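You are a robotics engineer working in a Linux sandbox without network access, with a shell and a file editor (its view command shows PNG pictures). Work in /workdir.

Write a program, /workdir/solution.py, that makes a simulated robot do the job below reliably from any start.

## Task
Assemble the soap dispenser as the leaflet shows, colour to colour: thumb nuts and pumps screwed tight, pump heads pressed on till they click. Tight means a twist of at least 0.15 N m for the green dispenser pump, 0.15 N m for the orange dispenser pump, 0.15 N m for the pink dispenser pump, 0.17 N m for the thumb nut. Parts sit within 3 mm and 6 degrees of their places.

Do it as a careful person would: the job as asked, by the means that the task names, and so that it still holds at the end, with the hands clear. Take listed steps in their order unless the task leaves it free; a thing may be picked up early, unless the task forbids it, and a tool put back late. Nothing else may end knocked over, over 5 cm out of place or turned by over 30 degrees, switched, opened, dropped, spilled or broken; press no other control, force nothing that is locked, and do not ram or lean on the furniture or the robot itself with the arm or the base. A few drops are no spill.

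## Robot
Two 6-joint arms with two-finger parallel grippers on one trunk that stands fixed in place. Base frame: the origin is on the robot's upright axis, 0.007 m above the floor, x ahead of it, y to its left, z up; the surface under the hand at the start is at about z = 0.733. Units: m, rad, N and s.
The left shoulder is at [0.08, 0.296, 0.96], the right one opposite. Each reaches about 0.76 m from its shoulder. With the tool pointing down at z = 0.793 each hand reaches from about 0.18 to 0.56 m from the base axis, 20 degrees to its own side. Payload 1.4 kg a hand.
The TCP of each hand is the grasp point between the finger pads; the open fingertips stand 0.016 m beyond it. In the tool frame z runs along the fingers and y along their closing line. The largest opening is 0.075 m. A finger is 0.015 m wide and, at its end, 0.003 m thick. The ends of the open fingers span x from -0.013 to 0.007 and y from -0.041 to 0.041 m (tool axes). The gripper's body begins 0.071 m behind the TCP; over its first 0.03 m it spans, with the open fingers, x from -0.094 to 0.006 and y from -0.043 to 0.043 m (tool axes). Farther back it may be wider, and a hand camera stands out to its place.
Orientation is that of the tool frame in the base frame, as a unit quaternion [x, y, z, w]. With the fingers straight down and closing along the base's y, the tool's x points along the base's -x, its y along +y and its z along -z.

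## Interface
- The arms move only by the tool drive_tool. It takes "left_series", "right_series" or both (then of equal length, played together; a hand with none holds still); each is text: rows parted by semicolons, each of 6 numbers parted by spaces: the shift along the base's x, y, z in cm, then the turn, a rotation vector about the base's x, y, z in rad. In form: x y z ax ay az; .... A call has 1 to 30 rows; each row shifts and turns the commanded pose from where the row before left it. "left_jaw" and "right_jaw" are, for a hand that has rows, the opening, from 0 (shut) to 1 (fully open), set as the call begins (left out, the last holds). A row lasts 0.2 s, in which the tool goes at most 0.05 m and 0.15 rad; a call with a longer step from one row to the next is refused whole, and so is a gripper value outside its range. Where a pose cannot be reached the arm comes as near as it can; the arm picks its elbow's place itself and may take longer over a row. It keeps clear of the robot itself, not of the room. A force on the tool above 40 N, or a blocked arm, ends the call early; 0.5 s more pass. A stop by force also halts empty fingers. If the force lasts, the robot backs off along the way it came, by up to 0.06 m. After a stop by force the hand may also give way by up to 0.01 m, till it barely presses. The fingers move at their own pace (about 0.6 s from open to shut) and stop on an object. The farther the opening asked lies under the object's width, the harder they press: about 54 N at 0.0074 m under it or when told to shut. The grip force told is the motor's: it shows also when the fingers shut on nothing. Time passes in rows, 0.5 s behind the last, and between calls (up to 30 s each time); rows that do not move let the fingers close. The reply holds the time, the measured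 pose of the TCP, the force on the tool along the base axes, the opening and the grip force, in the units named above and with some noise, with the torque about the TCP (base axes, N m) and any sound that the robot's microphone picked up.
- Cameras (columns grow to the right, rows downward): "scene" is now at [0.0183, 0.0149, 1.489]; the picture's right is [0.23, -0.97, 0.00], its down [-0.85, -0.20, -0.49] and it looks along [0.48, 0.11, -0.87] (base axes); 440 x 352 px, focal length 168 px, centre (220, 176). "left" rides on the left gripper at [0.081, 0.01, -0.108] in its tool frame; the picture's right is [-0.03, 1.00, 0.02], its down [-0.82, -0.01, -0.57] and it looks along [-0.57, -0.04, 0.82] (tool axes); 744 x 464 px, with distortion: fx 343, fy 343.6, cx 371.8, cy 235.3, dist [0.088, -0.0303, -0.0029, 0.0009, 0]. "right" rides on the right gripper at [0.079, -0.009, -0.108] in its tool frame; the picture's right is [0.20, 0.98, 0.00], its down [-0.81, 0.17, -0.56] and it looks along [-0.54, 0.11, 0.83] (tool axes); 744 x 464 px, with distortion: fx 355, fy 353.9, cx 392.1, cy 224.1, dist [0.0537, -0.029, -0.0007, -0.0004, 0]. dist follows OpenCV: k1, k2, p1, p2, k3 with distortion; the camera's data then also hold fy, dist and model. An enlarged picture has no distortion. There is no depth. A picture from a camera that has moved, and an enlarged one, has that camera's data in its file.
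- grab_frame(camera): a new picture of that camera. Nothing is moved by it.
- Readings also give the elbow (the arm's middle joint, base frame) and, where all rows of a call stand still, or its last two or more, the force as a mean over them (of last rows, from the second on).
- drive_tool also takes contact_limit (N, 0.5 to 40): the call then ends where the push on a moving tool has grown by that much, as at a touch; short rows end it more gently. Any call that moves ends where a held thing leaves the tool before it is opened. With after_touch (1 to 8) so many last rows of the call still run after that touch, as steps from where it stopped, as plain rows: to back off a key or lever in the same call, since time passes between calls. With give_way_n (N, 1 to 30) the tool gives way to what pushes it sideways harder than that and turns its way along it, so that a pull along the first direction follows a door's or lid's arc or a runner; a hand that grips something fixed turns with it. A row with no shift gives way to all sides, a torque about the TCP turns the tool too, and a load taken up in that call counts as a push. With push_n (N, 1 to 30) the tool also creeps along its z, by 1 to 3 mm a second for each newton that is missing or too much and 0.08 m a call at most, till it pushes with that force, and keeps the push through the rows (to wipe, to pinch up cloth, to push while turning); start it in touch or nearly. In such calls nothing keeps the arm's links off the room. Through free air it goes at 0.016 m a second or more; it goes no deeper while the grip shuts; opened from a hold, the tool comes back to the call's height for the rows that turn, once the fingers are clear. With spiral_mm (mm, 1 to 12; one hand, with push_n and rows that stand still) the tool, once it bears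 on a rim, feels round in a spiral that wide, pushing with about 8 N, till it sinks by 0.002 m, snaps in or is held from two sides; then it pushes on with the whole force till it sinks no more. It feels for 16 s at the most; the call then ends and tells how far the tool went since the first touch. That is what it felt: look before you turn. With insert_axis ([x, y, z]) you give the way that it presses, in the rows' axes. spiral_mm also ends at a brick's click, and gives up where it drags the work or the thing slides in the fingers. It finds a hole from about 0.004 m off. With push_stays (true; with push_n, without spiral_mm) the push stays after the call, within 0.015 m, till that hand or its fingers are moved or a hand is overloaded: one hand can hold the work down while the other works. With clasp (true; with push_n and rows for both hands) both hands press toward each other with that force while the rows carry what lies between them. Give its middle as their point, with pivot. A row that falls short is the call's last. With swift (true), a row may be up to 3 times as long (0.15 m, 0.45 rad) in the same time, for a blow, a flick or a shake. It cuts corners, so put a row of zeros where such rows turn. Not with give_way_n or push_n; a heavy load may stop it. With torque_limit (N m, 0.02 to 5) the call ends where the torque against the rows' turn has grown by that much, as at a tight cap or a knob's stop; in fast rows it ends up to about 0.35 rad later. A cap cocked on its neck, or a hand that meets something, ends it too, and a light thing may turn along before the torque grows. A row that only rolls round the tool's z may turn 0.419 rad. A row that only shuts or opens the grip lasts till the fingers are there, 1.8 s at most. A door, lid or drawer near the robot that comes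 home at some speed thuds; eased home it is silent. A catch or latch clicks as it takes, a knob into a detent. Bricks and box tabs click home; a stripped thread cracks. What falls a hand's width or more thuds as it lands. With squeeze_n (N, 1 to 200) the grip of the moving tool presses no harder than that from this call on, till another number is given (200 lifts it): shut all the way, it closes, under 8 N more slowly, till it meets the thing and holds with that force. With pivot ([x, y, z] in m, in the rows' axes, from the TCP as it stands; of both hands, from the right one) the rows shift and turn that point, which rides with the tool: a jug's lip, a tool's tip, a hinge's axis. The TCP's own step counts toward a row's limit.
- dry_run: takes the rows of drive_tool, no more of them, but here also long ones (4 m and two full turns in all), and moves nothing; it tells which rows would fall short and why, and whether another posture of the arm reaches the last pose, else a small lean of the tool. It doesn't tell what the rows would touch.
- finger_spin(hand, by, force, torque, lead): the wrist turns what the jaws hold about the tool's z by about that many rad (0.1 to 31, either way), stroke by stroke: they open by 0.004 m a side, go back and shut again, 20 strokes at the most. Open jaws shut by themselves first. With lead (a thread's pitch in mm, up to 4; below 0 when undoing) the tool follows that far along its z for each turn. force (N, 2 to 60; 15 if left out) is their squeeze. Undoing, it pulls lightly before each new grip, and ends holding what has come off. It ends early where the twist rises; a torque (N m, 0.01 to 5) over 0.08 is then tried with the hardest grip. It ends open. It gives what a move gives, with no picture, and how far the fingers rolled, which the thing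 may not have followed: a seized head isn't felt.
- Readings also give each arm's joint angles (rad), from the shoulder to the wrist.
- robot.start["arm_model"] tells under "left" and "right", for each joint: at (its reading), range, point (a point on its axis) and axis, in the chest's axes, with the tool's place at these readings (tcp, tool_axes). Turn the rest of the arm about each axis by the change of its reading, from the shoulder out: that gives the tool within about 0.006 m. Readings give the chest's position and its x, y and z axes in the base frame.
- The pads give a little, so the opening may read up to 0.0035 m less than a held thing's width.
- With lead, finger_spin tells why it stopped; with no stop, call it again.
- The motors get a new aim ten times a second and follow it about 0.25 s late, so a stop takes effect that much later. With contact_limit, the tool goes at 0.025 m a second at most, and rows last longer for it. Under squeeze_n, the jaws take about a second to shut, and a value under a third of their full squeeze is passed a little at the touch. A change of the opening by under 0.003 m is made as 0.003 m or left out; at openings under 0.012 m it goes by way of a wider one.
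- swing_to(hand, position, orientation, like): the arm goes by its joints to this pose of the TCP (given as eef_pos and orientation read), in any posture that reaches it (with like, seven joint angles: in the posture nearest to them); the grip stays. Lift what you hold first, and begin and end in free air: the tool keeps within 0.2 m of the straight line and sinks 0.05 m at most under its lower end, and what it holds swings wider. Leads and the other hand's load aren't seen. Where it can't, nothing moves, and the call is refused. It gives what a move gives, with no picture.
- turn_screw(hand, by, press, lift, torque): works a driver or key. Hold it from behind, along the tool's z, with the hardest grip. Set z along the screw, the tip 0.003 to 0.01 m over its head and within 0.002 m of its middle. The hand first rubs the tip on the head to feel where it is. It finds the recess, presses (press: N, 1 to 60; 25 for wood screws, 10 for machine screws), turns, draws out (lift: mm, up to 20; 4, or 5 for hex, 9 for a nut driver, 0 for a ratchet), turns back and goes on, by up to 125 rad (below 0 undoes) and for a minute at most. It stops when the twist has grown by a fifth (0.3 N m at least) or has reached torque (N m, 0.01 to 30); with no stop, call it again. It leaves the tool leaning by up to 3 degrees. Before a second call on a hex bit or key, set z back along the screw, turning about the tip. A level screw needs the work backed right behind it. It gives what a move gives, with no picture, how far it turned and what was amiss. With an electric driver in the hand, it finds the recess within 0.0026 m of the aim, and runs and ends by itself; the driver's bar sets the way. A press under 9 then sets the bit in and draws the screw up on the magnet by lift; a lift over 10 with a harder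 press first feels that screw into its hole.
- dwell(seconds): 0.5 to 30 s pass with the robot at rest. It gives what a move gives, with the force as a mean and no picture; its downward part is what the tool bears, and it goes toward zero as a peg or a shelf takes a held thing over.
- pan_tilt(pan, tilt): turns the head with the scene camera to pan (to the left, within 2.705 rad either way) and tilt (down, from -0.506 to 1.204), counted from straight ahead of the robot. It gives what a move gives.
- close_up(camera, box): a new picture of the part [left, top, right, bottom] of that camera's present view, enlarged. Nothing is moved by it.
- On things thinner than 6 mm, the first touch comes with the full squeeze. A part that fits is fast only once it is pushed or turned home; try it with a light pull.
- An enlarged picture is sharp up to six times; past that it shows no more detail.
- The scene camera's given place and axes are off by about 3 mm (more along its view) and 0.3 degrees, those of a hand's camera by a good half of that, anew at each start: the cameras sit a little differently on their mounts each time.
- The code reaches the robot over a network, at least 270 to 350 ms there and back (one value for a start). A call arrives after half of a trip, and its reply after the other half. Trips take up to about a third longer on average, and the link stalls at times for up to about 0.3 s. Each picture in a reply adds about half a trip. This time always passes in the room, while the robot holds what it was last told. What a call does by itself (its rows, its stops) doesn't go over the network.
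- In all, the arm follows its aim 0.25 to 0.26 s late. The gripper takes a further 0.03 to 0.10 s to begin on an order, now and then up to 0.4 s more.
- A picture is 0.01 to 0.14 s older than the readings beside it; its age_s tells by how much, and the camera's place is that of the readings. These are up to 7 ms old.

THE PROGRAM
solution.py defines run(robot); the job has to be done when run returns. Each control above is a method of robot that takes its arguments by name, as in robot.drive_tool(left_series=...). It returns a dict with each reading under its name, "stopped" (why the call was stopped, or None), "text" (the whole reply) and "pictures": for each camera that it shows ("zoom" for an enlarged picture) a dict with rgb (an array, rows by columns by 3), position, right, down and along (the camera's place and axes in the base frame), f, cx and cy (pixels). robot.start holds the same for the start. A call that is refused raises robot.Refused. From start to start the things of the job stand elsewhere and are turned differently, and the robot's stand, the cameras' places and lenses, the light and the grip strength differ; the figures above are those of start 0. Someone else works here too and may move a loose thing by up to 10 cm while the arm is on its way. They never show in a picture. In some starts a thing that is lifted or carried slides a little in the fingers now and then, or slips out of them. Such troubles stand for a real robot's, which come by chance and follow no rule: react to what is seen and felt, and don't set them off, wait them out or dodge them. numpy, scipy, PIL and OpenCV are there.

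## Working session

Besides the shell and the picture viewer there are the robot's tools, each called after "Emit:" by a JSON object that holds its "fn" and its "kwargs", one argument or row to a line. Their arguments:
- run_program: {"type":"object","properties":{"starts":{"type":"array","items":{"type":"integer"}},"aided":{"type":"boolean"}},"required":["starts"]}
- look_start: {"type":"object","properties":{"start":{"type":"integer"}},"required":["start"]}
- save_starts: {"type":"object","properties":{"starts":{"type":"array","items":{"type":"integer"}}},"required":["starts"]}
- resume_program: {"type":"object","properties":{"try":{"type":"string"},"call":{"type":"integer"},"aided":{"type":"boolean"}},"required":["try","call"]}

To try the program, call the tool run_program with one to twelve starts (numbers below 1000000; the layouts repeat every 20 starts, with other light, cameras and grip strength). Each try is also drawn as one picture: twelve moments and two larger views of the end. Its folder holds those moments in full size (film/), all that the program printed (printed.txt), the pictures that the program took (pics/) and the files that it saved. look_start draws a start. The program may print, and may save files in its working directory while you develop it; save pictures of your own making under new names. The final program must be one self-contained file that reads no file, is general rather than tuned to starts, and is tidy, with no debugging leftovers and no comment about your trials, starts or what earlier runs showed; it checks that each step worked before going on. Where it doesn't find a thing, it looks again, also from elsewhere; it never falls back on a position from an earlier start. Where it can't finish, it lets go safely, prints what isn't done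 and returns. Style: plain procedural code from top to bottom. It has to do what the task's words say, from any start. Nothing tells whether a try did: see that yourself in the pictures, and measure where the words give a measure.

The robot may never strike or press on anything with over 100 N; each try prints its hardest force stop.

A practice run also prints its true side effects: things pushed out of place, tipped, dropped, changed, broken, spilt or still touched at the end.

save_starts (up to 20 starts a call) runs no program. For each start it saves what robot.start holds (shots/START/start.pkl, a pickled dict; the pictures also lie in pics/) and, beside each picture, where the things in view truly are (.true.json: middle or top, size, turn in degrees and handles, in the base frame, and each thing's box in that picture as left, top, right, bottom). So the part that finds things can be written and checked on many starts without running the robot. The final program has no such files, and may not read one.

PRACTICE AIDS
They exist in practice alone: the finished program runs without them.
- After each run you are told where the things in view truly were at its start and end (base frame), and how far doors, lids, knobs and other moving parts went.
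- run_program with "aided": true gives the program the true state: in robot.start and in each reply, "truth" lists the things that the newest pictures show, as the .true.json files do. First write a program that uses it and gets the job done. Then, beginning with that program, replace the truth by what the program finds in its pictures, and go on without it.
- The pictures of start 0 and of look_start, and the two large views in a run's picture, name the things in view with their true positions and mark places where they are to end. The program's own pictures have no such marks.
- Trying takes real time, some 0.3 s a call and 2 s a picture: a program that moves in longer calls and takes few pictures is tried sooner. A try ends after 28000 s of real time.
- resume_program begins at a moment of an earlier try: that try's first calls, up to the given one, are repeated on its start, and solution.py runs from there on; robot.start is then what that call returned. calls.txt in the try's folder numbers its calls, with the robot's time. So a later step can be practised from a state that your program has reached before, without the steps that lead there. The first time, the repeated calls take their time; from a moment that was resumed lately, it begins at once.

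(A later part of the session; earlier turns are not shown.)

```bash
cd /workdir; ls; wc -l src/*.py exp/dev1.py; ls tools; ls /tmp/cal_*.pkl
```

```text
exp
pics
runs
shots
solution.py
src
src_019
start0
tools
   141 src/a_kin.py
   132 src/b_model.py
   263 src/c_vis.py
   524 src/d_arm.py
   269 src/e_plan.py
   478 src/f_find.py
   199 src/g_hand.py
   300 src/h_job.py
    75 exp/dev1.py
  2381 total
ba.py
calfit.py
calset.py
cv.py
dry.py
dv.py
ed.py
ev.py
herr.py
hfit.py
lay.py
ld.py
mont.py
neg.py
nutv.py
ortho.py
q_.py
reg.py
st.py
stress.py
sum17.py
t1.py
t2.py
t3.py
t4.py
t5.py
tones.py
tones2.py
tr.sh
why.py
/tmp/cal_019_start114.pkl
/tmp/cal_021_start208.pkl
/tmp/cal_021_start209.pkl
/tmp/cal_021_start217.pkl
```

```bash
cd /workdir; cat src/d_arm.py
```

```text
# ---------------------------------------------------------------- where the hands truly are

# Per arm: joint offsets, sag per N m, the mount's nudge, the camera's nudge, passing joint errors. Last: the scale.
ERRORS = {"left": slice(0, 30), "right": slice(30, 60)}
PASSING = np.radians([0.06, 0.05, 0.05, 0.06, 0.06, 0.06])
ARM_DOUBT = np.r_[np.radians([0.8, 0.8, 1, 3, 2.5, 3]), np.radians([0.001, 0.03, 0.05, 0.12, 0.25, 0.001]),
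                  0.013, 0.01, 0.007, np.radians([0.45, 0.45, 0.5]), [0.0018] * 3, np.radians([0.2] * 3), PASSING]
ARM_GUESS = np.r_[np.zeros(6), np.radians([0, 0.035, 0.02, 0.33, 0.45, 0]), 0, 0, 0, 0, -0.011, 0, np.zeros(12)]
PLAY = np.radians([0.13, 0.03, 0.0, 0.02, 0.10, 0.03])
FRICTION = np.array([0.007, 0.013, 0.011, 0.011, 0.009, 0.006])
STIFFNESS = np.array([80.0, 80, 80, 10, 10, 10])
FULL_OPENING = 0.075
CALIBRATION = {}
ARM = {"left": {}, "right": {}}


def weight_torques(hand, q):
    places, axes, T = chain(hand, q)
    middles = [places[..., 1:3, :].mean(-2), places[..., 2:4, :].mean(-2), places[..., 3:5, :].mean(-2), places[..., 4, :],
               T[..., :3, 3] + T[..., :3, :3] @ [-0.04, 0, -0.09]]
    torques = np.zeros(np.shape(q))
    for link, (mass, middle) in enumerate(zip((1.3, 1.0, 0.45, 0.4, 0.75), middles), 2):
        lever = middle[..., None, :] - places[..., :link, :]
        torques[..., :link] += (np.cross(lever, -9.81 * mass * UP) * axes[..., :link, :]).sum(-1)
    return torques


def joint_errors(hand, q, x):
    e = x[ERRORS[hand]]
    return e[:6] + e[6:12] * weight_torques(hand, q) + e[24:]


def mounting(hand, x):
    return WORLD["base"] @ nudged(pose(ARM_BASE[hand]), x[ERRORS[hand]][12:18]) @ pose(-ARM_BASE[hand])


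def rescaled(T, factor):
    """Poses moved away from the head camera, whose pictures leave the kit's distance open."""
    T = np.array(T)
    T[..., :3, 3] = WORLD["eye"][:3, 3] + (T[..., :3, 3] - WORLD["eye"][:3, 3]) * factor
    return T


def true_tool(hand, q, x=None):
    x = CALIBRATION["x"] if x is None else x
    return rescaled(mounting(hand, x) @ fk(hand, q + joint_errors(hand, q, x)), 1 + x[-1])


def solve(hand, T):
    """Motor angles that truly bring the tool to world poses, and their room to the limits."""
    x = CALIBRATION["x"]
    q, room = ik(hand, inv(mounting(hand, x)) @ rescaled(T, 1 / (1 + x[-1])))
    q = q - joint_errors(hand, q, x)
    return q, np.minimum(room + 0.02, np.minimum(q - JOINT_LOW, JOINT_HIGH - q).min(-1))


def joints(hand):
    """The motors' angles, with the gears' play and what the links yield when the hand bears on something."""
    arm = ARM[hand]
    ahead = arm.get("aim", arm["q"]) - arm["q"] - arm["bias"]
    return arm["q"] + arm["play"] - ARM_GUESS[6:12] * STIFFNESS * (ahead - np.clip(ahead, -1.5 * FRICTION, 1.5 * FRICTION))


def tool(hand):
    return true_tool(hand, joints(hand))


def true_camera(hand, x):
    mount = nudged(ARM[hand]["mount"], x[ERRORS[hand]][18:24])
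    return true_tool(hand, joints(hand), x) @ pose(mount[:3, 3] * (1 + x[-1]), mount[:3, :3])


def take_readings(reply):
    for hand, arm in ARM.items():
        q = (np.delete(reply[hand + "_joint angles"], 2) - JOINT_ZERO) * JOINT_SIGN[hand]
        T = pose(reply[hand + "_eef_pos"], Rotation.from_quat(reply[hand + "_orientation"]).as_matrix())
        weights = np.array([6, 6, 6, 1, 1, 1])
        A = np.r_[jacobian(hand, q) * weights[:, None], np.eye(6)]
        q = q + np.linalg.lstsq(A, np.r_[gap(fk(hand, q), T) * weights, np.zeros(6)], rcond=None)[0]
        moved = q - arm.get("q", q)
        arm.update(q=q, moved=moved, play=np.clip(arm["play"] - moved, -PLAY, PLAY), travel=arm["travel"] + np.abs(moved),
                   opening=reply[hand + "_opening"], wrench=np.r_[reply[hand + "_ft_force"], reply[hand + "_moment"]])
        carry(hand)


def carry(hand):
    part = ARM[hand]["held"]
    if part is not None:
        part["T"] = tool(hand) @ part["in_hand"]


def wake(robot):
    CALIBRATION.update(x=np.r_[ARM_GUESS, ARM_GUESS, 0.0], cover=np.diag(np.r_[ARM_DOUBT, ARM_DOUBT, 0.015] ** 2))
    for arm in ARM.values():
        arm.clear()
        arm.update(play=np.zeros(6), travel=np.zeros(6), held=None, watched=None, bias=np.zeros(6), trips=0)
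    take_readings(robot.start)
    for hand, arm in ARM.items():
        arm.update(aim=arm["q"], jaw=FULL_OPENING, frame=robot.start["pictures"][hand]["rgb"].shape[1::-1],
                   lens=view_of(robot.start["pictures"][hand]))
        arm["mount"] = inv(fk(hand, arm["q"])) @ arm["lens"]["T"]


def hide_hand(view, hand):
    """Mark what a hand's fingers and palm may hide in a view."""
    T, half = tool(hand), 500 * ARM[hand]["opening"] - 0.3
    sections = [[[x, y, z] for x in (8, back) for y in (half, half + thick)]
                for z, back, thick in ((18, -7, 5), (0, -21, 9), (-20, -39, 17), (-42, -72, 30), (-70, -96, 33))]
    palm = [[x, y, z] for x in (8, -96) for y in (-60, 60) for z in (-57, -85)]
    pieces = [np.concatenate(sections[i:i + 3]) * [1, side, 1] for i in (0, 2) for side in (1, -1)] + [np.array(palm)]
    for corners, mark in zip(pieces, [FINGER] * 4 + [COVERED]):
        X = apply(T, corners / 1000)
        uv, depth = project(view, X)
        if depth.min() > 0.005 or depth.max() > 0.1 and np.linalg.norm(view["T"][:3, 3] - T[:3, 3]) < 0.15:
            cv2.fillConvexPoly(view["hidden"], cv2.convexHull(np.clip(uv, -2e4, 2e4).astype(np.int32)), mark)
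            view["fingers"].append(ConvexHull(apply(inv(view["T"]), X)).equations)


def hide_arms(view, hands, skipped=0):
    for hand in hands:
        points, radii = arm_balls(hand, joints(hand)[None], ARM[hand]["opening"])
        upper_arm = np.linspace(apply(WORLD["base"], ARM_BASE[hand]), points[0, -1], 6)
        for uv, depth, radius in zip(*project(view, np.r_[points[0, skipped:], upper_arm]), np.r_[radii[skipped:], [0.05] * 6]):
            if depth > 0.1:
                cv2.circle(view["hidden"], uv.astype(int).tolist(), int(view["f"] * (radius + 0.005) / depth), COVERED, -1)


def zoom_box(frame, middle, zoom):
    half = np.array(frame) / zoom / 2
    middle = np.clip(middle, half, frame - half)
    return [float(v) for v in np.r_[middle - half, middle + half]]


def hand_picture(robot, hand, at=None, zoom=1.0):
    arm, T = ARM[hand], true_camera(hand, CALIBRATION["x"])
    middle = np.zeros(2) if at is None else project(dict(arm["lens"], T=T), at)[0]
    reply = robot.close_up(camera=hand, box=zoom_box(arm["frame"], middle, zoom))
    view = view_of(reply["pictures"]["zoom"])
    view["T"] = T
    hide_hand(view, other_hand(hand))
    hide_hand(view, hand)
    hide_arms(view, [other_hand(hand)], 2 * len(FINGER_BALLS))
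    return view


def locate_hand(robot, hand, doubtful=None):
    """Take a picture, find the hand camera's true pose from it and improve the arm's calibration."""
    arm, x, cover = ARM[hand], CALIBRATION["x"], CALIBRATION["cover"]
    passing = np.arange(len(x))[ERRORS[hand]][24:]
    kept = np.ones(len(x))
    kept[passing] = np.exp(-arm["travel"] / 0.15 - 0.15)
    x, cover = x * kept, cover * np.outer(kept, kept)
    cover[passing, passing] += (1 - kept[passing] ** 2) * PASSING ** 2
    CALIBRATION.update(x=x, cover=cover)
    arm["travel"] = np.zeros(6)
    carry(hand)
    view = hand_picture(robot, hand)
    expected = view["T"]
    J = np.zeros((6, len(x)))
    for i in np.r_[ERRORS[hand], len(x) - 1]:
        J[:, i] = gap(expected, true_camera(hand, x + 1e-5 * np.eye(len(x))[i])) / 1e-5
    prior = 1.5 * J @ cover @ J.T + spread(0.001, 0.25) ** 2
    steady = [i for i, b in enumerate(bodies()) if b is not doubtful and b is not arm["held"] and b["landmark"]]
    fit = align([view], bodies(), steady, [view], expected[:3, 3], np.linalg.cholesky(prior))
    view["located"] = fit["count"] > 60 and fit["found"] > 0.42 and fit["far"] < 6
    trace("locate", hand, fit, gap(expected, view["T"]))
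    if view["located"]:
        known = np.linalg.inv(fit["cover"])
        gained = known - np.linalg.inv(prior)
        blunt = np.linalg.inv(np.eye(6) + gained @ spread(0.00012, 0.03) ** 2)
        cover = np.linalg.inv(np.linalg.inv(cover) + J.T @ blunt @ gained @ J)
        CALIBRATION.update(x=x + cover @ J.T @ blunt @ known @ gap(expected, view["T"]), cover=(cover + cover.T) / 2)
    view["T"] = true_camera(hand, CALIBRATION["x"])
    carry(hand)
    return view


# ---------------------------------------------------------------- keeping clear

def finger_balls():
    balls = []
    for z in (14.5, 10, 4, -3, -12, -22, -35, -52):
        radius = min(2.5 + 0.27 * (16 - z) + 0.0022 * (16 - z) ** 2, 28) / 2
        back = np.interp(-z, (-16, 0, 20, 37, 50), (-4, -19, -35, -55, -95)) + radius
        balls += [[x, radius, z, radius] for x in np.linspace(back, 6.5 - radius, 4)]
    return np.array(balls) / 1000


DECK_EDGE = 0.164
TRUNK = np.array([box(ANY, (-0.2, DECK_EDGE), (-0.5, 0.5), (0.805, 0.85)), rod(ANY, 0, 0, (0, 1.6), 0.06)]
                 + [rod(ANY, *ARM_BASE[h][:2], (0.84, 1.1), 0.058) for h in HANDS])
FINGER_BALLS = finger_balls()
PALM_BALLS = np.array([[x, y, -73, 15] for x in (-81, -57, -32, -8) for y in (-30, 0, 30)] + [[-82, 0, -95, 18]]
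                      + [[-44, 0, z, 32] for z in (-100, -125, -150, -172)]) / 1000


def hand_balls(hand, opening):
    """Balls (x, y, z, radius) that fill the hand and its camera, in the tool frame."""
    mount = ARM[hand]["mount"]
    case = mount[:3, 3] - 0.02 * mount[:3, 2]
    stalk = np.c_[np.linspace([-0.01, 0, case[2]], case, 8), [0.007] * 7 + [0.019]]
    finger = FINGER_BALLS + [0, opening / 2, 0, 0]
    return np.r_[finger, finger * [1, -1, 1, 1], PALM_BALLS, stalk]


def part_balls(part):
    """Balls that fill a part, in its own frame."""
    balls = []
    for kind, _, *numbers in part["shape"]:
        middle, half = np.array(numbers[:3]), np.array(numbers[3:6])
        radius = min(half.min(), 0.012)
        if kind != HOLE and radius > 0.001:
            counts = np.ceil(half / max(radius, 0.007) - 0.01).astype(int)
            grid = np.meshgrid(*[np.linspace(radius - h, h - radius, n) for h, n in zip(half, counts)])
            balls += [[*(middle + p), radius] for p in np.stack(grid, -1).reshape(-1, 3)]
    return np.array(balls)


def arm_balls(hand, q, opening, load=None):
    """World places (batch, ball, 3) and radii of the balls that fill an arm and its load."""
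    own = hand_balls(hand, opening)
    if load is not None:
        extra = part_balls(load)
        own = np.r_[own, np.c_[apply(load["in_hand"], extra[:, :3]), extra[:, 3]]]
    x = CALIBRATION["x"]
    places, axes, T = chain(hand, q + joint_errors(hand, q, x))
    limbs = [places[:, 4] + 0.055 * axes[:, 4], places[:, 3:5].mean(1) + 0.03 * axes[:, 4]]
    limbs += [places[:, 3] + (places[:, 2] - places[:, 3]) * t for t in np.linspace(0, 1, 6)]
    points = np.concatenate([own[:, :3] @ T[:, :3, :3].transpose(0, 2, 1) + T[:, None, :3, 3], np.stack(limbs, 1)], 1)
    eye = WORLD["eye"][:3, 3]
    return eye + (apply(mounting(hand, x), points) - eye) * (1 + x[-1]), np.r_[own[:, 3], 0.042, 0.042, [0.05] * 6]


def furniture():
    """Coarse solids of the board's fittings, the desk, the walls, the leaflet and the robot's own deck."""
    rows = [box(ANY, span(0, 289), (-204, 94), (-40, 0)), box(ANY, span(0, 148), span(0, 41), (0, FLOOR_Z)),
            box(ANY, span(0, 93), span(0, 23), (0, 23.5)), box(ANY, (200, 240), (-170, 60), (45.5, RACK_Z)),
            box(ANY, (200, 240), (-170, -162), (0, RACK_Z)), box(ANY, (200, 240), (52, 60), (0, RACK_Z))]
    rows += [rod(ANY, x, -160, (0, 7), 3.1) for x in (-120, -60, 0)]
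    for s in (-1, 1):
        rows += [rod(ANY, s * POST_X, 0, (0, SHOULDER_Z), 6), rod(ANY, s * POST_X, 0, (0, STUD_Z), 3),
                 box(ANY, span(s * 97, 2.6), (-117, -73), (0, 12))]
    room = np.array([box(ANY, (-0.7, 0.7), (-0.24, 0.7), (-0.3, kit(DESK_Z))), box(ANY, (-1.2, -0.6), (0.03, 1), (-1, 2)),
                     box(ANY, (-0.7, -0.39), (0.01, 1), (-1, 0.04)), box(ANY, (0.58, 1), (-0.3, 1), (-1, 2)),
                     box(ANY, (0.42, 1), (0.02, 1), (-1, 2))])
    return [{"T": np.eye(4), "shape": solids(rows)}, {"T": np.eye(4), "shape": room}] + WORLD["screens"]


def distances(things, points, radii, enough=0.03):
    """The least gap between each set of balls and the things, counted up to enough."""
    flat = points.reshape(-1, 3).T.astype(np.float32, order="C")
    radii = np.broadcast_to(radii, points.shape[:-1]).ravel().astype(np.float32)
    least = np.full(len(radii), enough, np.float32)
    low, high = (flat - radii).min(1, initial=9) - enough, (flat + radii).max(1, initial=-9) + enough
    for thing in things:
        shape, T = thing["shape"].astype(np.float32), thing["T"].astype(np.float32)
        middle, half = apply(T, shape[:, 2:5]), shape[:, 5:8] @ np.abs(T[:3, :3]).T
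        close = ((middle + half > low) & (middle - half < high)).all(1)
        for i in np.flatnonzero(close & (shape[:, 0] != HOLE) & (shape[:, 5:7].min(1) > 0.001)):
            near = np.flatnonzero(flat[2] - radii < middle[i, 2] + half[i, 2] + enough)
            x, y, z = np.abs(T[:3, :3].T @ (flat[:, near] - middle[i, :, None].astype(np.float32)))
            hx, hy, hz = shape[i, 5:8]
            a, b = (x - hx, y - hy) if shape[i, 0] == BOX else (np.hypot(x, y) - hx, -1)
            outside = np.sqrt(np.maximum(a, 0) ** 2 + np.maximum(b, 0) ** 2 + np.maximum(z - hz, 0) ** 2)
            inside = np.minimum(np.maximum(np.maximum(a, b), z - hz), 0)
            least[near] = np.minimum(least[near], outside + inside - radii[near])
    return least.reshape(points.shape[:-1]).min(-1)


def obstacles(*ignored):
    """All that the arms keep clear of; a missing part counts where it was last seen."""
    parts = [p for p in WORLD["parts"] if not any(p is other for other in ignored)]
    return furniture() + [p for p in parts if p["T"] is not None] + [
        dict(p, T=p["last"]) for p in parts if p["T"] is None and p["last"] is not None and p["last"][2, 3] < 0.02]


def other_hand(hand):
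    return HANDS[hand == "left"]


def trunk_room(hand, q):
    """The gap to the trunk as the robot's own guard reckons it, from the motors' angles."""
    balls, T = hand_balls(hand, FULL_OPENING), fk(hand, q)
    balls = balls[(balls[:, 3] > 0.012) | (balls[:, 2] > 0.012)]
    points = balls[:, :3] @ T[:, :3, :3].transpose(0, 2, 1) + T[:, None, :3, 3]
    return distances([{"T": np.eye(4), "shape": TRUNK}], points, balls[:, 3] + 0.008)


def clearance(hand, q, things):
    """Free room round the arm and its load at each set of joint angles, the other arm included."""
    arm, other = ARM[hand], other_hand(hand)
    points, radii = arm_balls(hand, q, max(arm["opening"], arm["jaw"]), arm["held"])
    theirs, their_radii = arm_balls(other, joints(other)[None], ARM[other]["opening"])
    between = np.linalg.norm(points[:, ::-3, None] - theirs[0, ::-3], axis=-1) - radii[::-3, None] - their_radii[::-3]
    return np.min([distances(things, points, radii), between.min((1, 2)) - 0.02, trunk_room(hand, q)], 0)


LEVERS = np.array([0.55, 0.55, 0.4, 0.25, 0.2, 0.15])
WAYS_UP = unit(list(itertools.product(range(-2, 3), range(-2, 3), (0.7, 2))))


def leeway(hand, poses, opening, things, load=None):
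    """The least gap at each tool pose: to the things, to the trunk and, scaled down, to the end of the arm's reach."""
    q, room = solve(hand, poses)
    return np.min([(room + 0.02) / 20, trunk_room(hand, q), distances(things, *arm_balls(hand, q, opening, load))], 0)


def stepped_clear(hand, T, step, opening):
    """A tool pose moved by a step, which is turned aside as far as the hand and its load need to get past things."""
    load, ways = ARM[hand]["held"], np.r_[[unit(step)], WAYS_UP]
    gaps = [leeway(hand, shifted([T] * len(ways), ways * reach), opening, obstacles(load), load)
            for reach in np.linspace(0.007, 0.035, 5)]
    return shifted(T, np.linalg.norm(step) * ways[np.argmax(np.minimum(gaps, 0.002).sum(0) + 0.01 * ways @ ways[0])])


def find_route(hand, goal, berth):
    """Joint waypoints to the goal that give everything this berth, except near the ends; or None."""
    start, things = joints(hand), obstacles(ARM[hand]["held"])
    ends = clearance(hand, np.array([start, goal]), things) - 0.002

    def length(a, b):
        return np.linalg.norm((a - b) * LEVERS, axis=-1)

    def free(a, b):
        q = np.linspace(a, b, int(length(a, b) / 0.012) + 2)
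        wanted = np.minimum((ends + 6 * berth * np.c_[length(q, start), length(q, goal)]).min(1), berth)
        return (clearance(hand, q, things) >= wanted).all()

    def raised(q):
        T = true_tool(hand, q)
        inward = unit((apply(WORLD["base"], ARM_BASE[hand]) - T[:3, 3]) * [1, 1, 0])
        found, room = solve(hand, np.array([shifted(T, UP * up + inward * back) for up in (0.04, 0.08, 0.13, 0.19)
                                            for back in (0, 0.04, 0.09)]))
        return [p for p in found[room > 0.03] if free(q, p)]

    if free(start, goal):
        return [goal]
    outs, ins = [start] + raised(start), [goal] + raised(goal)
    pairs = sorted(((a, b) for a in outs for b in ins), key=lambda p: length(start, p[0]) + length(*p) + length(p[1], goal))
    for a, b in pairs[:25] + pairs[25::4]:
        if free(a, b):
            return [a, b, goal]
    rng = np.random.default_rng(1)
    for attempt in range(150):
        a, b = outs[rng.integers(len(outs))], ins[rng.integers(len(ins))]
        via = a + (b - a) * rng.uniform(size=6)
        via[1:4] += (np.array([0.1, 0.0, 1.1]) - via[1:4]) * rng.uniform(0.2, 1) + rng.normal(size=3) * attempt / 500
        via = np.clip(via, JOINT_LOW + 0.05, JOINT_HIGH - 0.05)
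        if free(a, via) and free(via, b):
            return [a, via, b, goal]
    return None


# ---------------------------------------------------------------- moving

def restate_aims(robot):
    """A stop resets both hands' commanded poses, from which all rows count; set them anew."""
    for hand, arm in ARM.items():
        T = fk(hand, arm["aim"])
        try:
            take_readings(robot.swing_to(hand=hand, position=T[:3, 3].tolist(),
                                         orientation=Rotation.from_matrix(T[:3, :3]).as_quat().tolist(),
                                         like=np.insert(arm["aim"] * JOINT_SIGN[hand] + JOINT_ZERO, 2, 0).tolist()))
        except robot.Refused as refusal:
            trace("refused", hand, refusal)
            arm["aim"] = arm["q"]


def drive(robot, hand, aims, jaw=None, **options):
    """Send the motors through these joint aims, a row or more for each.

    False if the arm's reach or a torque limit ended the move; any other stop is an error."""
    arm, rows = ARM[hand], []
    for aim in aims:
        aim = np.clip(aim, np.maximum(JOINT_LOW, [-9, -9, -1.2, -9, -9, -9]) + 0.005, JOINT_HIGH - 0.005)
        count = 1
        while True:
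            poses = fk(hand, np.linspace(arm["aim"], aim, count + 1))
            steps = np.array([gap(a, b) for a, b in zip(poses, poses[1:])])
            excess = max(np.linalg.norm(steps[:, :3], axis=1).max() / 0.035, np.linalg.norm(steps[:, 3:], axis=1).max() / 0.145,
                         np.abs(aim - arm["aim"]).max() / count / 0.2) / (2.5 if options.get("swift") else 1)
            if excess <= 1:
                break
            count = max(count + 1, int(count * excess))
        rows += ["%.4f %.4f %.4f %.6f %.6f %.6f" % (*(s[:3] * 100), *s[3:]) for s in steps]
        arm["aim"] = aim
    if jaw is not None:
        arm["jaw"] = float(np.clip(jaw, 0, FULL_OPENING))
        options[hand + "_jaw"] = arm["jaw"] / FULL_OPENING
    for first in range(0, len(rows), 30):
        reply = robot.drive_tool(**{hand + "_series": ";".join(rows[first:first + 30])}, **options)
        take_readings(reply)
        arm.update(said=reply["text"], stop=str(reply["stopped"]))
        trace("drive", hand, reply)
        if reply["stopped"] or "out of reach" in reply["text"]:
            arm["aim"], stop = arm["q"], arm["stop"]
            if "left the tool" in stop and arm["held"] is not None:
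                arm["held"].update(T=None, last=arm["held"]["T"])
                arm["held"] = None
            restate_aims(robot)
            require(not reply["stopped"] or "torque" in stop and "torque_limit" in options, stop)
            return False
    return True


def led(hand, path):
    """Aims that take the joints along a path in spite of their friction and play."""
    aims, last = [], joints(hand)
    ahead = np.clip(ARM[hand]["aim"] - last - ARM[hand]["bias"], -0.5 * FRICTION, 0.5 * FRICTION)
    for q in path:
        moves = np.abs(q - last) * LEVERS > 0.0003
        ahead, last = np.where(moves, np.sign(q - last) * FRICTION, ahead), np.where(moves, q, last)
        aims.append(last + ahead + ARM[hand]["bias"])
    return aims


def settle(robot, hand, T, tolerance=0.0007, points=None, upright=0.4):
    """Ease the tool to a pose close by; the miss is judged at world points that ride with it."""
    arm = ARM[hand]
    points = T[None, :3, 3] if points is None else np.atleast_2d(points)
    way = np.zeros(6)

    def misses(q):
        now = true_tool(hand, q)
        off = (apply(now @ inv(T), points) - points) * [1, 1, upright]
        return np.r_[off.ravel() / np.sqrt(len(points)), 0.03 * gap(T, now)[3:]]

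    for attempt in range(8):
        miss = misses(joints(hand))
        if np.linalg.norm(miss) < tolerance * (1 + attempt / 8):
            break
        rates = np.array([misses(joints(hand) + 1e-4 * e) - miss for e in np.eye(6)]).T / 1e-4
        options = []
        for chosen in itertools.product((0, 1), repeat=6):
            A = rates * chosen
            step = np.linalg.solve(A.T @ A + 0.02 ** 2 * np.eye(6), -A.T @ miss)
            options.append((np.linalg.norm(miss + A @ step) + 0.0003 * LEVERS @ chosen, step))
        step = min(options[1:], key=lambda option: option[0])[1]
        ahead = arm["aim"] - joints(hand) - arm["bias"]
        fresh = np.maximum(np.minimum(ahead * np.sign(step), 1.3 * FRICTION), 0.8 * FRICTION) * np.sign(step)
        ahead = np.where(step * way > 0, ahead, np.where(step != 0, fresh, np.clip(ahead, -0.5 * FRICTION, 0.5 * FRICTION)))
        way = np.sign(step)
        drive(robot, hand, [joints(hand) + arm["bias"] + ahead + step])
    trace("settle", hand, attempt, np.linalg.norm(misses(joints(hand))))
    return np.linalg.norm(misses(joints(hand)))


def straight(A, B, step):
    d = gap(A, B)
    count = int(max(np.linalg.norm(d[:3]) / step, np.linalg.norm(d[3:]) / 0.1)) + 1
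    return np.array([nudged(A, d * (i + 1) / count) for i in range(count)])


def slide(robot, hand, T, step=0.008, jaw=None):
    """Move the tool in a straight line, or as far along it as the arm reaches."""
    path, room = solve(hand, straight(tool(hand), T, step))
    path = path[np.minimum.accumulate(room) > -0.1]
    return len(path) > 0 and drive(robot, hand, led(hand, path), jaw)


def travel(robot, hand, goal):
    """Take the arm to these joint angles through free air."""
    arm, route = ARM[hand], find_route(hand, goal, 0.02) or find_route(hand, goal, 0.007)
    if route is None:
        return False
    arm["watched"] = None
    for q in route:
        if np.abs(q - joints(hand)).max() > 0.004:
            ease = min(0.5, 0.008 / np.linalg.norm((q - joints(hand)) * LEVERS))
            path = [joints(hand) + (q - joints(hand)) * t for t in (ease, 1 - ease, 1)]
            if not drive(robot, hand, led(hand, path)):
                return False
            arm["trips"] += 1
            arm["bias"] += np.clip(q - joints(hand), -0.02, 0.02) * (np.abs(arm["moved"]) > 0.02) / min(arm["trips"] + 2, 10)
    return True


def set_jaw(robot, hand, opening, **options):
    drive(robot, hand, [ARM[hand]["aim"]], opening, **options)


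def strain(hand, q, force=(0, 0, 0), torque=(0, 0, 0)):
    """How far the aims have to lie beyond the joints for the tool to exert this world force and torque."""
    R = WORLD["base"][:3, :3]
    return jacobian(hand, q).T @ np.r_[R.T @ force, R.T @ torque] / STIFFNESS


def rest_posture(hand):
    """The folded posture in which an arm is least in the head camera's and the other arm's way."""
    side, eye = 1 if hand == "left" else -1, WORLD["eye"][:3, 3]
    q = np.array([[side * turn, back, fold, 1.3, 0, 0] for turn in np.arange(0, 0.85, 0.05) for back in (-0.5, -0.4, -0.3)
                  for fold in (0.1, 0.25, 0.4)])
    points, radii = arm_balls(hand, q, FULL_OPENING)
    room = np.minimum(distances(furniture(), points, radii, 0.045), (points[..., 2] - radii).min(1) - 0.09)
    shadow = eye + (points - eye) * eye[2] / (eye[2] - points[..., 2:])
    covered = np.array([points, shadow])[..., :2]
    intrusion = (np.minimum(covered - WORK_AREA[0], WORK_AREA[1] - covered).min(3) + radii).max((0, 2))
    return q[np.argmin(np.maximum(intrusion, 0) - 6 * room + 0.02 * np.abs(q[:, :2]).sum(1))]


def park(robot, hand):
    goal = ARM[hand]["rest"]
    return np.abs(goal - joints(hand)).max() < 0.15 or travel(robot, hand, goal)


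def calibrate(robot, hand):
    """Look at the holder from several postures till the arm's errors are known."""
    rng = np.random.default_rng(2)
    n = 1500
    q = rng.uniform([-1.2, -0.3, -0.7, 0.2, -0.8, -1.8], [1.2, 1.0, 0.8, 1.45, 0.8, 1.8], (n, 6))
    camera = true_tool(hand, q) @ ARM[hand]["mount"]
    sight = np.einsum("nji,nj->ni", camera[:, :3, :3], [0, -0.04, 0] - camera[:, :3, 3])
    q = q[(np.abs(sight[:, 0]) < 0.5 * sight[:, 2]) & (np.abs(sight[:, 1] / sight[:, 2] + 0.2) < 0.25) & (sight[:, 2] < 0.45)]
    q = q[distances(obstacles(), *arm_balls(hand, q, FULL_OPENING), 0.06) > 0.055]
    q = q[(true_tool(hand, q)[:, 2, 3] > 0.16) & (clearance(hand, q, []) > 0.025)]
    visited = [joints(hand)]
    located = 0
    while located < 5 and len(visited) < 10 and len(q):
        visited.append(q[np.linalg.norm(q[:, None] - np.array(visited), axis=2).min(1).argmax()])
        if travel(robot, hand, visited[-1]):
            located += locate_hand(robot, hand)["located"]
    return located >= 3
```

```bash
cd /workdir; cat tools/calset.py tools/calfit.py; cat src/a_kin.py
```

```text
# collects (hand,q,lag,true camera pose in base frame) from kept whole views
from dv import *
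import re,sys
from multiprocessing import Pool
def one(run):
    d='/workdir/runs/'+run;L=pickle.load(open(d+'/log.pkl','rb'));load_state(d+'/state_cal.pkl');out=[]
    C={int(l.split()[0]):float(l.split()[1]) for l in open(d+'/calls.txt') if l[0].isdigit()}
    info={int(m[1]):([l for l in L if l[0]==m[2] and l[4]<C[int(m[1])]][-1],float(m[3])) for m in (re.match(r'(\d+) \S+ locate (\w+) n=\d+ found=(\S+)',l) for l in open(d+'/trace.txt')) if m}
    for w,V,W in lazy(run,lambda w,n:w!='survey'):
        WORLD.update(W)
        for v in V:
            if v['f']>400: continue
            c=[(np.linalg.norm((true_tool(i[0][0],i[0][2])@ARM[i[0][0]]['mount'])[:3,3]-v['T'][:3,3]),m) for m,i in info.items() if 0<=W['n']-m<5]
            if not c or min(c)[0]>.025: continue
            m=min(c)[1];(h,a,q,wr,_),f0=info[m]
            if any(o[1]==h and np.abs(q-o[2]).max()<.12 for o in out): continue
            for s in (.012,.003): f=align([v],bodies(),[0],[v],v['T'][:3,3],spread(s,s*250))
            if f['found']>.55 and f['count']>300: out.append((m,h,q,a-q,v['T'],f['cover'],f0))
    pickle.dump(out,open('/tmp/cal_%s.pkl'%run,'wb'));return len(out)
if __name__=='__main__': print(Pool(2).map(one,sys.argv[1:],1))
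from dv import *
from scipy.optimize import least_squares
SETS=[('021_start209','left'),('019_start114','left'),('021_start208','left'),('021_start208','right'),('021_start217','left'),('021_start217','right'),('019_start114','right'),('021_start209','right')]
def fit(run,h,extra,n,sd,x0=None,base=1,show=0,sel=lambda q:True):
    load_state(f'/workdir/runs/{run}/state_cal.pkl');B=inv(WORLD['base'])
    D=[o for o in pickle.load(open('/tmp/cal_%s.pkl'%run,'rb')) if o[1]==h];Q=np.array([o[2] for o in D]);use=np.array([sel(q) for q in Q])
    PL=np.array([-PLAY*np.clip(o[3]/FRICTION*2,-1,1) for o in D]);Ts=np.array([o[4] for o in D])
    Wt=np.array([np.linalg.cholesky(np.linalg.inv(o[5]+spread(.0005,.08)**2)).T for o in D]);J=np.array([jacobian(h,q) for q in Q])
    SD=np.r_[ARM_DOUBT[:24],.015,sd];SD[12:15]*=base;X0=np.r_[ARM_GUESS[:24],0,np.zeros(n) if x0 is None else x0]
    def errs(p):
        x=np.zeros(61);x[ERRORS[h]][:24]=p[:24];x[-1]=p[24];m=nudged(ARM[h]['mount'],p[18:24])
        T=true_tool(h,Q+PL+extra(h,Q,J,p[25:],p),x)@pose(m[:3,3]*(1+x[-1]),m[:3,:3])
        return np.c_[(Ts-T)[:,:3,3],Rotation.from_matrix(Ts[:,:3,:3]@T[:,:3,:3].transpose(0,2,1)).as_rotvec()]
    r=least_squares(lambda z:np.r_[np.einsum('nij,nj->ni',Wt,errs(X0+z*SD))[use].ravel(),z],np.zeros(len(SD)));p=X0+r.x*SD;E=errs(p)
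    if show:
        for i in np.argsort(Q[:,2])[:show]:
            R=rot(-UP*Q[i,0])@B[:3,:3];print(D[i][0],fm(Q[i],2),fg(np.r_[R@E[i,:3],R@E[i,3:]]))
    return p,np.sqrt((E[:,:3]**2).sum(1).mean())*1e3,np.degrees(np.sqrt((E[:,3:]**2).sum(1).mean())),len(D)
if __name__=='__main__':
    for run,h in SETS:
        p,a,b,n=fit(run,h,lambda *a:0,0,[]);print(run,h,n,'%.2f mm %.2f deg'%(a,b),fm(np.degrees(p[:6])),fg(p[12:18]),'%.3f'%p[24])
    fit(*SETS[0],lambda *a:0,0,[],show=17,sel=lambda q:q[2]>-.6)
import functools
import itertools

import cv2
import numpy as np
from scipy.spatial import ConvexHull
from scipy.spatial.transform import Rotation

HANDS = ("left", "right")
UP = np.array([0.0, 0.0, 1.0])


def require(condition, trouble):
    if not condition:
        raise RuntimeError(trouble)


# ---------------------------------------------------------------- geometry

def unit(v):
    v = np.asarray(v, float)
    return v / (np.linalg.norm(v, axis=-1, keepdims=True) + 1e-12)


def rot(v):
    return cv2.Rodrigues(np.asarray(v, float))[0]


def rotvec(R):
    return Rotation.from_matrix(R).as_rotvec()


def pose(p=(0, 0, 0), R=None):
    T = np.eye(4)
    T[:3, 3] = p
    if R is not None:
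        T[:3, :3] = R
    return T


def inv(T):
    return pose(-T[:3, :3].T @ T[:3, 3], T[:3, :3].T)


def apply(T, p):
    return np.asarray(p, float) @ T[:3, :3].T + T[:3, 3]


def spin(angle):
    return pose(R=rot(UP * angle))


def shifted(T, d):
    T = np.array(T)
    T[..., :3, 3] += d
    return T


def nudged(T, d):
    """T shifted by d[:3] and turned about its own origin by d[3:], both in the outer axes."""
    return pose(T[:3, 3] + d[:3], rot(d[3:6]) @ T[:3, :3])


def gap(A, B):
    """The nudge that takes pose A to pose B."""
    return np.r_[B[:3, 3] - A[:3, 3], rotvec(B[:3, :3] @ A[:3, :3].T)]


def wrap(a):
    return (a + np.pi) % (2 * np.pi) - np.pi


def tool_axes(heading, lean):
    """Fingers closing level, leaning from straight down toward the heading."""
    return rot(UP * heading) @ rot([0, np.pi - lean, 0])


# ---------------------------------------------------------------- kinematics

JOINT_AXIS = (2, 1, 1, 1, 2, 0)
LINKS = np.array([[0.02, 0, 0], [0, 0, 0.264], [0.245, 0, 0.06], [0.074, 0, 0], [0, 0, 0], [0.1663, 0, -0.044]])
FLANGE = np.array([[0.0, 0, 1], [0, 1, 0], [-1, 0, 0]])
JOINT_LOW = np.array([-2.5, -1.536, -1.536, -1.536, -1.536, -2.059])
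JOINT_HIGH = np.array([2.5, 2.059, 1.483, 1.536, 1.536, 2.059])
JOINT_ZERO = np.array([0, 0, np.pi / 2, 0, np.pi / 2, 0])
JOINT_SIGN = {"left": np.array([-1, 1, 1, 1, 1, -1]), "right": np.array([1, 1, 1, 1, -1, 1])}
ARM_BASE = {"left": np.array([0.06, 0.3, 0.96]), "right": np.array([0.06, -0.3, 0.96])}


def chain(hand, q):
    """Joint places, joint axes and tool pose for joint angles of any batch shape."""
    q = np.asarray(q, float)
    batch = q.shape[:-1]
    R = np.broadcast_to(np.eye(3), batch + (3, 3))
    p = np.broadcast_to(ARM_BASE[hand], batch + (3,))
    places, axes = [], []
    for j, k in enumerate(JOINT_AXIS):
        places.append(p)
        axes.append(R[..., k])
        a, b = (k + 1) % 3, (k + 2) % 3
        M = np.zeros(batch + (3, 3))
        M[..., k, k] = 1
        M[..., a, a] = M[..., b, b] = np.cos(q[..., j])
        M[..., b, a] = np.sin(q[..., j])
        M[..., a, b] = -M[..., b, a]
        R = R @ M
        p = p + R @ LINKS[j]
    T = np.zeros(batch + (4, 4))
    T[..., :3, :3], T[..., :3, 3], T[..., 3, 3] = R @ FLANGE, p, 1
    return np.stack(places, -2), np.stack(axes, -2), T


def fk(hand, q):
    return chain(hand, q)[2]


def jacobian(hand, q):
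    places, axes, T = chain(hand, q)
    return np.r_[np.cross(axes, T[:3, 3] - places).T, axes.T]


def ik(hand, T):
    """Joint angles for tool poses, and how far (rad) they stay from limits and from a stretched arm."""
    R = T[..., :3, :3] @ FLANGE.T
    w = T[..., :3, 3] - R @ LINKS[5] - ARM_BASE[hand]
    q1 = np.arctan2(w[..., 1], w[..., 0])
    c, s = np.cos(q1)[..., None], np.sin(q1)[..., None]
    ahead, side = c * R[..., 0, :] + s * R[..., 1, :], c * R[..., 1, :] - s * R[..., 0, :]
    q5 = np.arcsin(np.clip(side[..., 0], -1, 1))
    q6 = np.arctan2(-side[..., 2], side[..., 1])
    pitch = np.arctan2(-R[..., 2, 0], ahead[..., 0])
    r = np.hypot(w[..., 0], w[..., 1]) - LINKS[0, 0] - LINKS[3, 0] * np.cos(pitch)
    h = w[..., 2] + LINKS[3, 0] * np.sin(pitch)
    upper, fore = LINKS[1, 2], np.linalg.norm(LINKS[2])
    cos_bend = (r * r + h * h - upper ** 2 - fore ** 2) / (2 * upper * fore)
    bend = np.arccos(np.clip(cos_bend, -1, 1))
    q2 = np.arctan2(r, h) - np.arctan2(fore * np.sin(bend), upper + fore * np.cos(bend))
    q3 = bend - np.arctan2(LINKS[2, 0], LINKS[2, 2])
    q = np.stack([q1, q2, q3, wrap(pitch - q2 - q3), q5, q6], -1)
    room = np.minimum(q - JOINT_LOW, JOINT_HIGH - q).min(-1)
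    return q, np.minimum(room, np.where(cos_bend < 1, bend, 1 - cos_bend) - 0.25)
```

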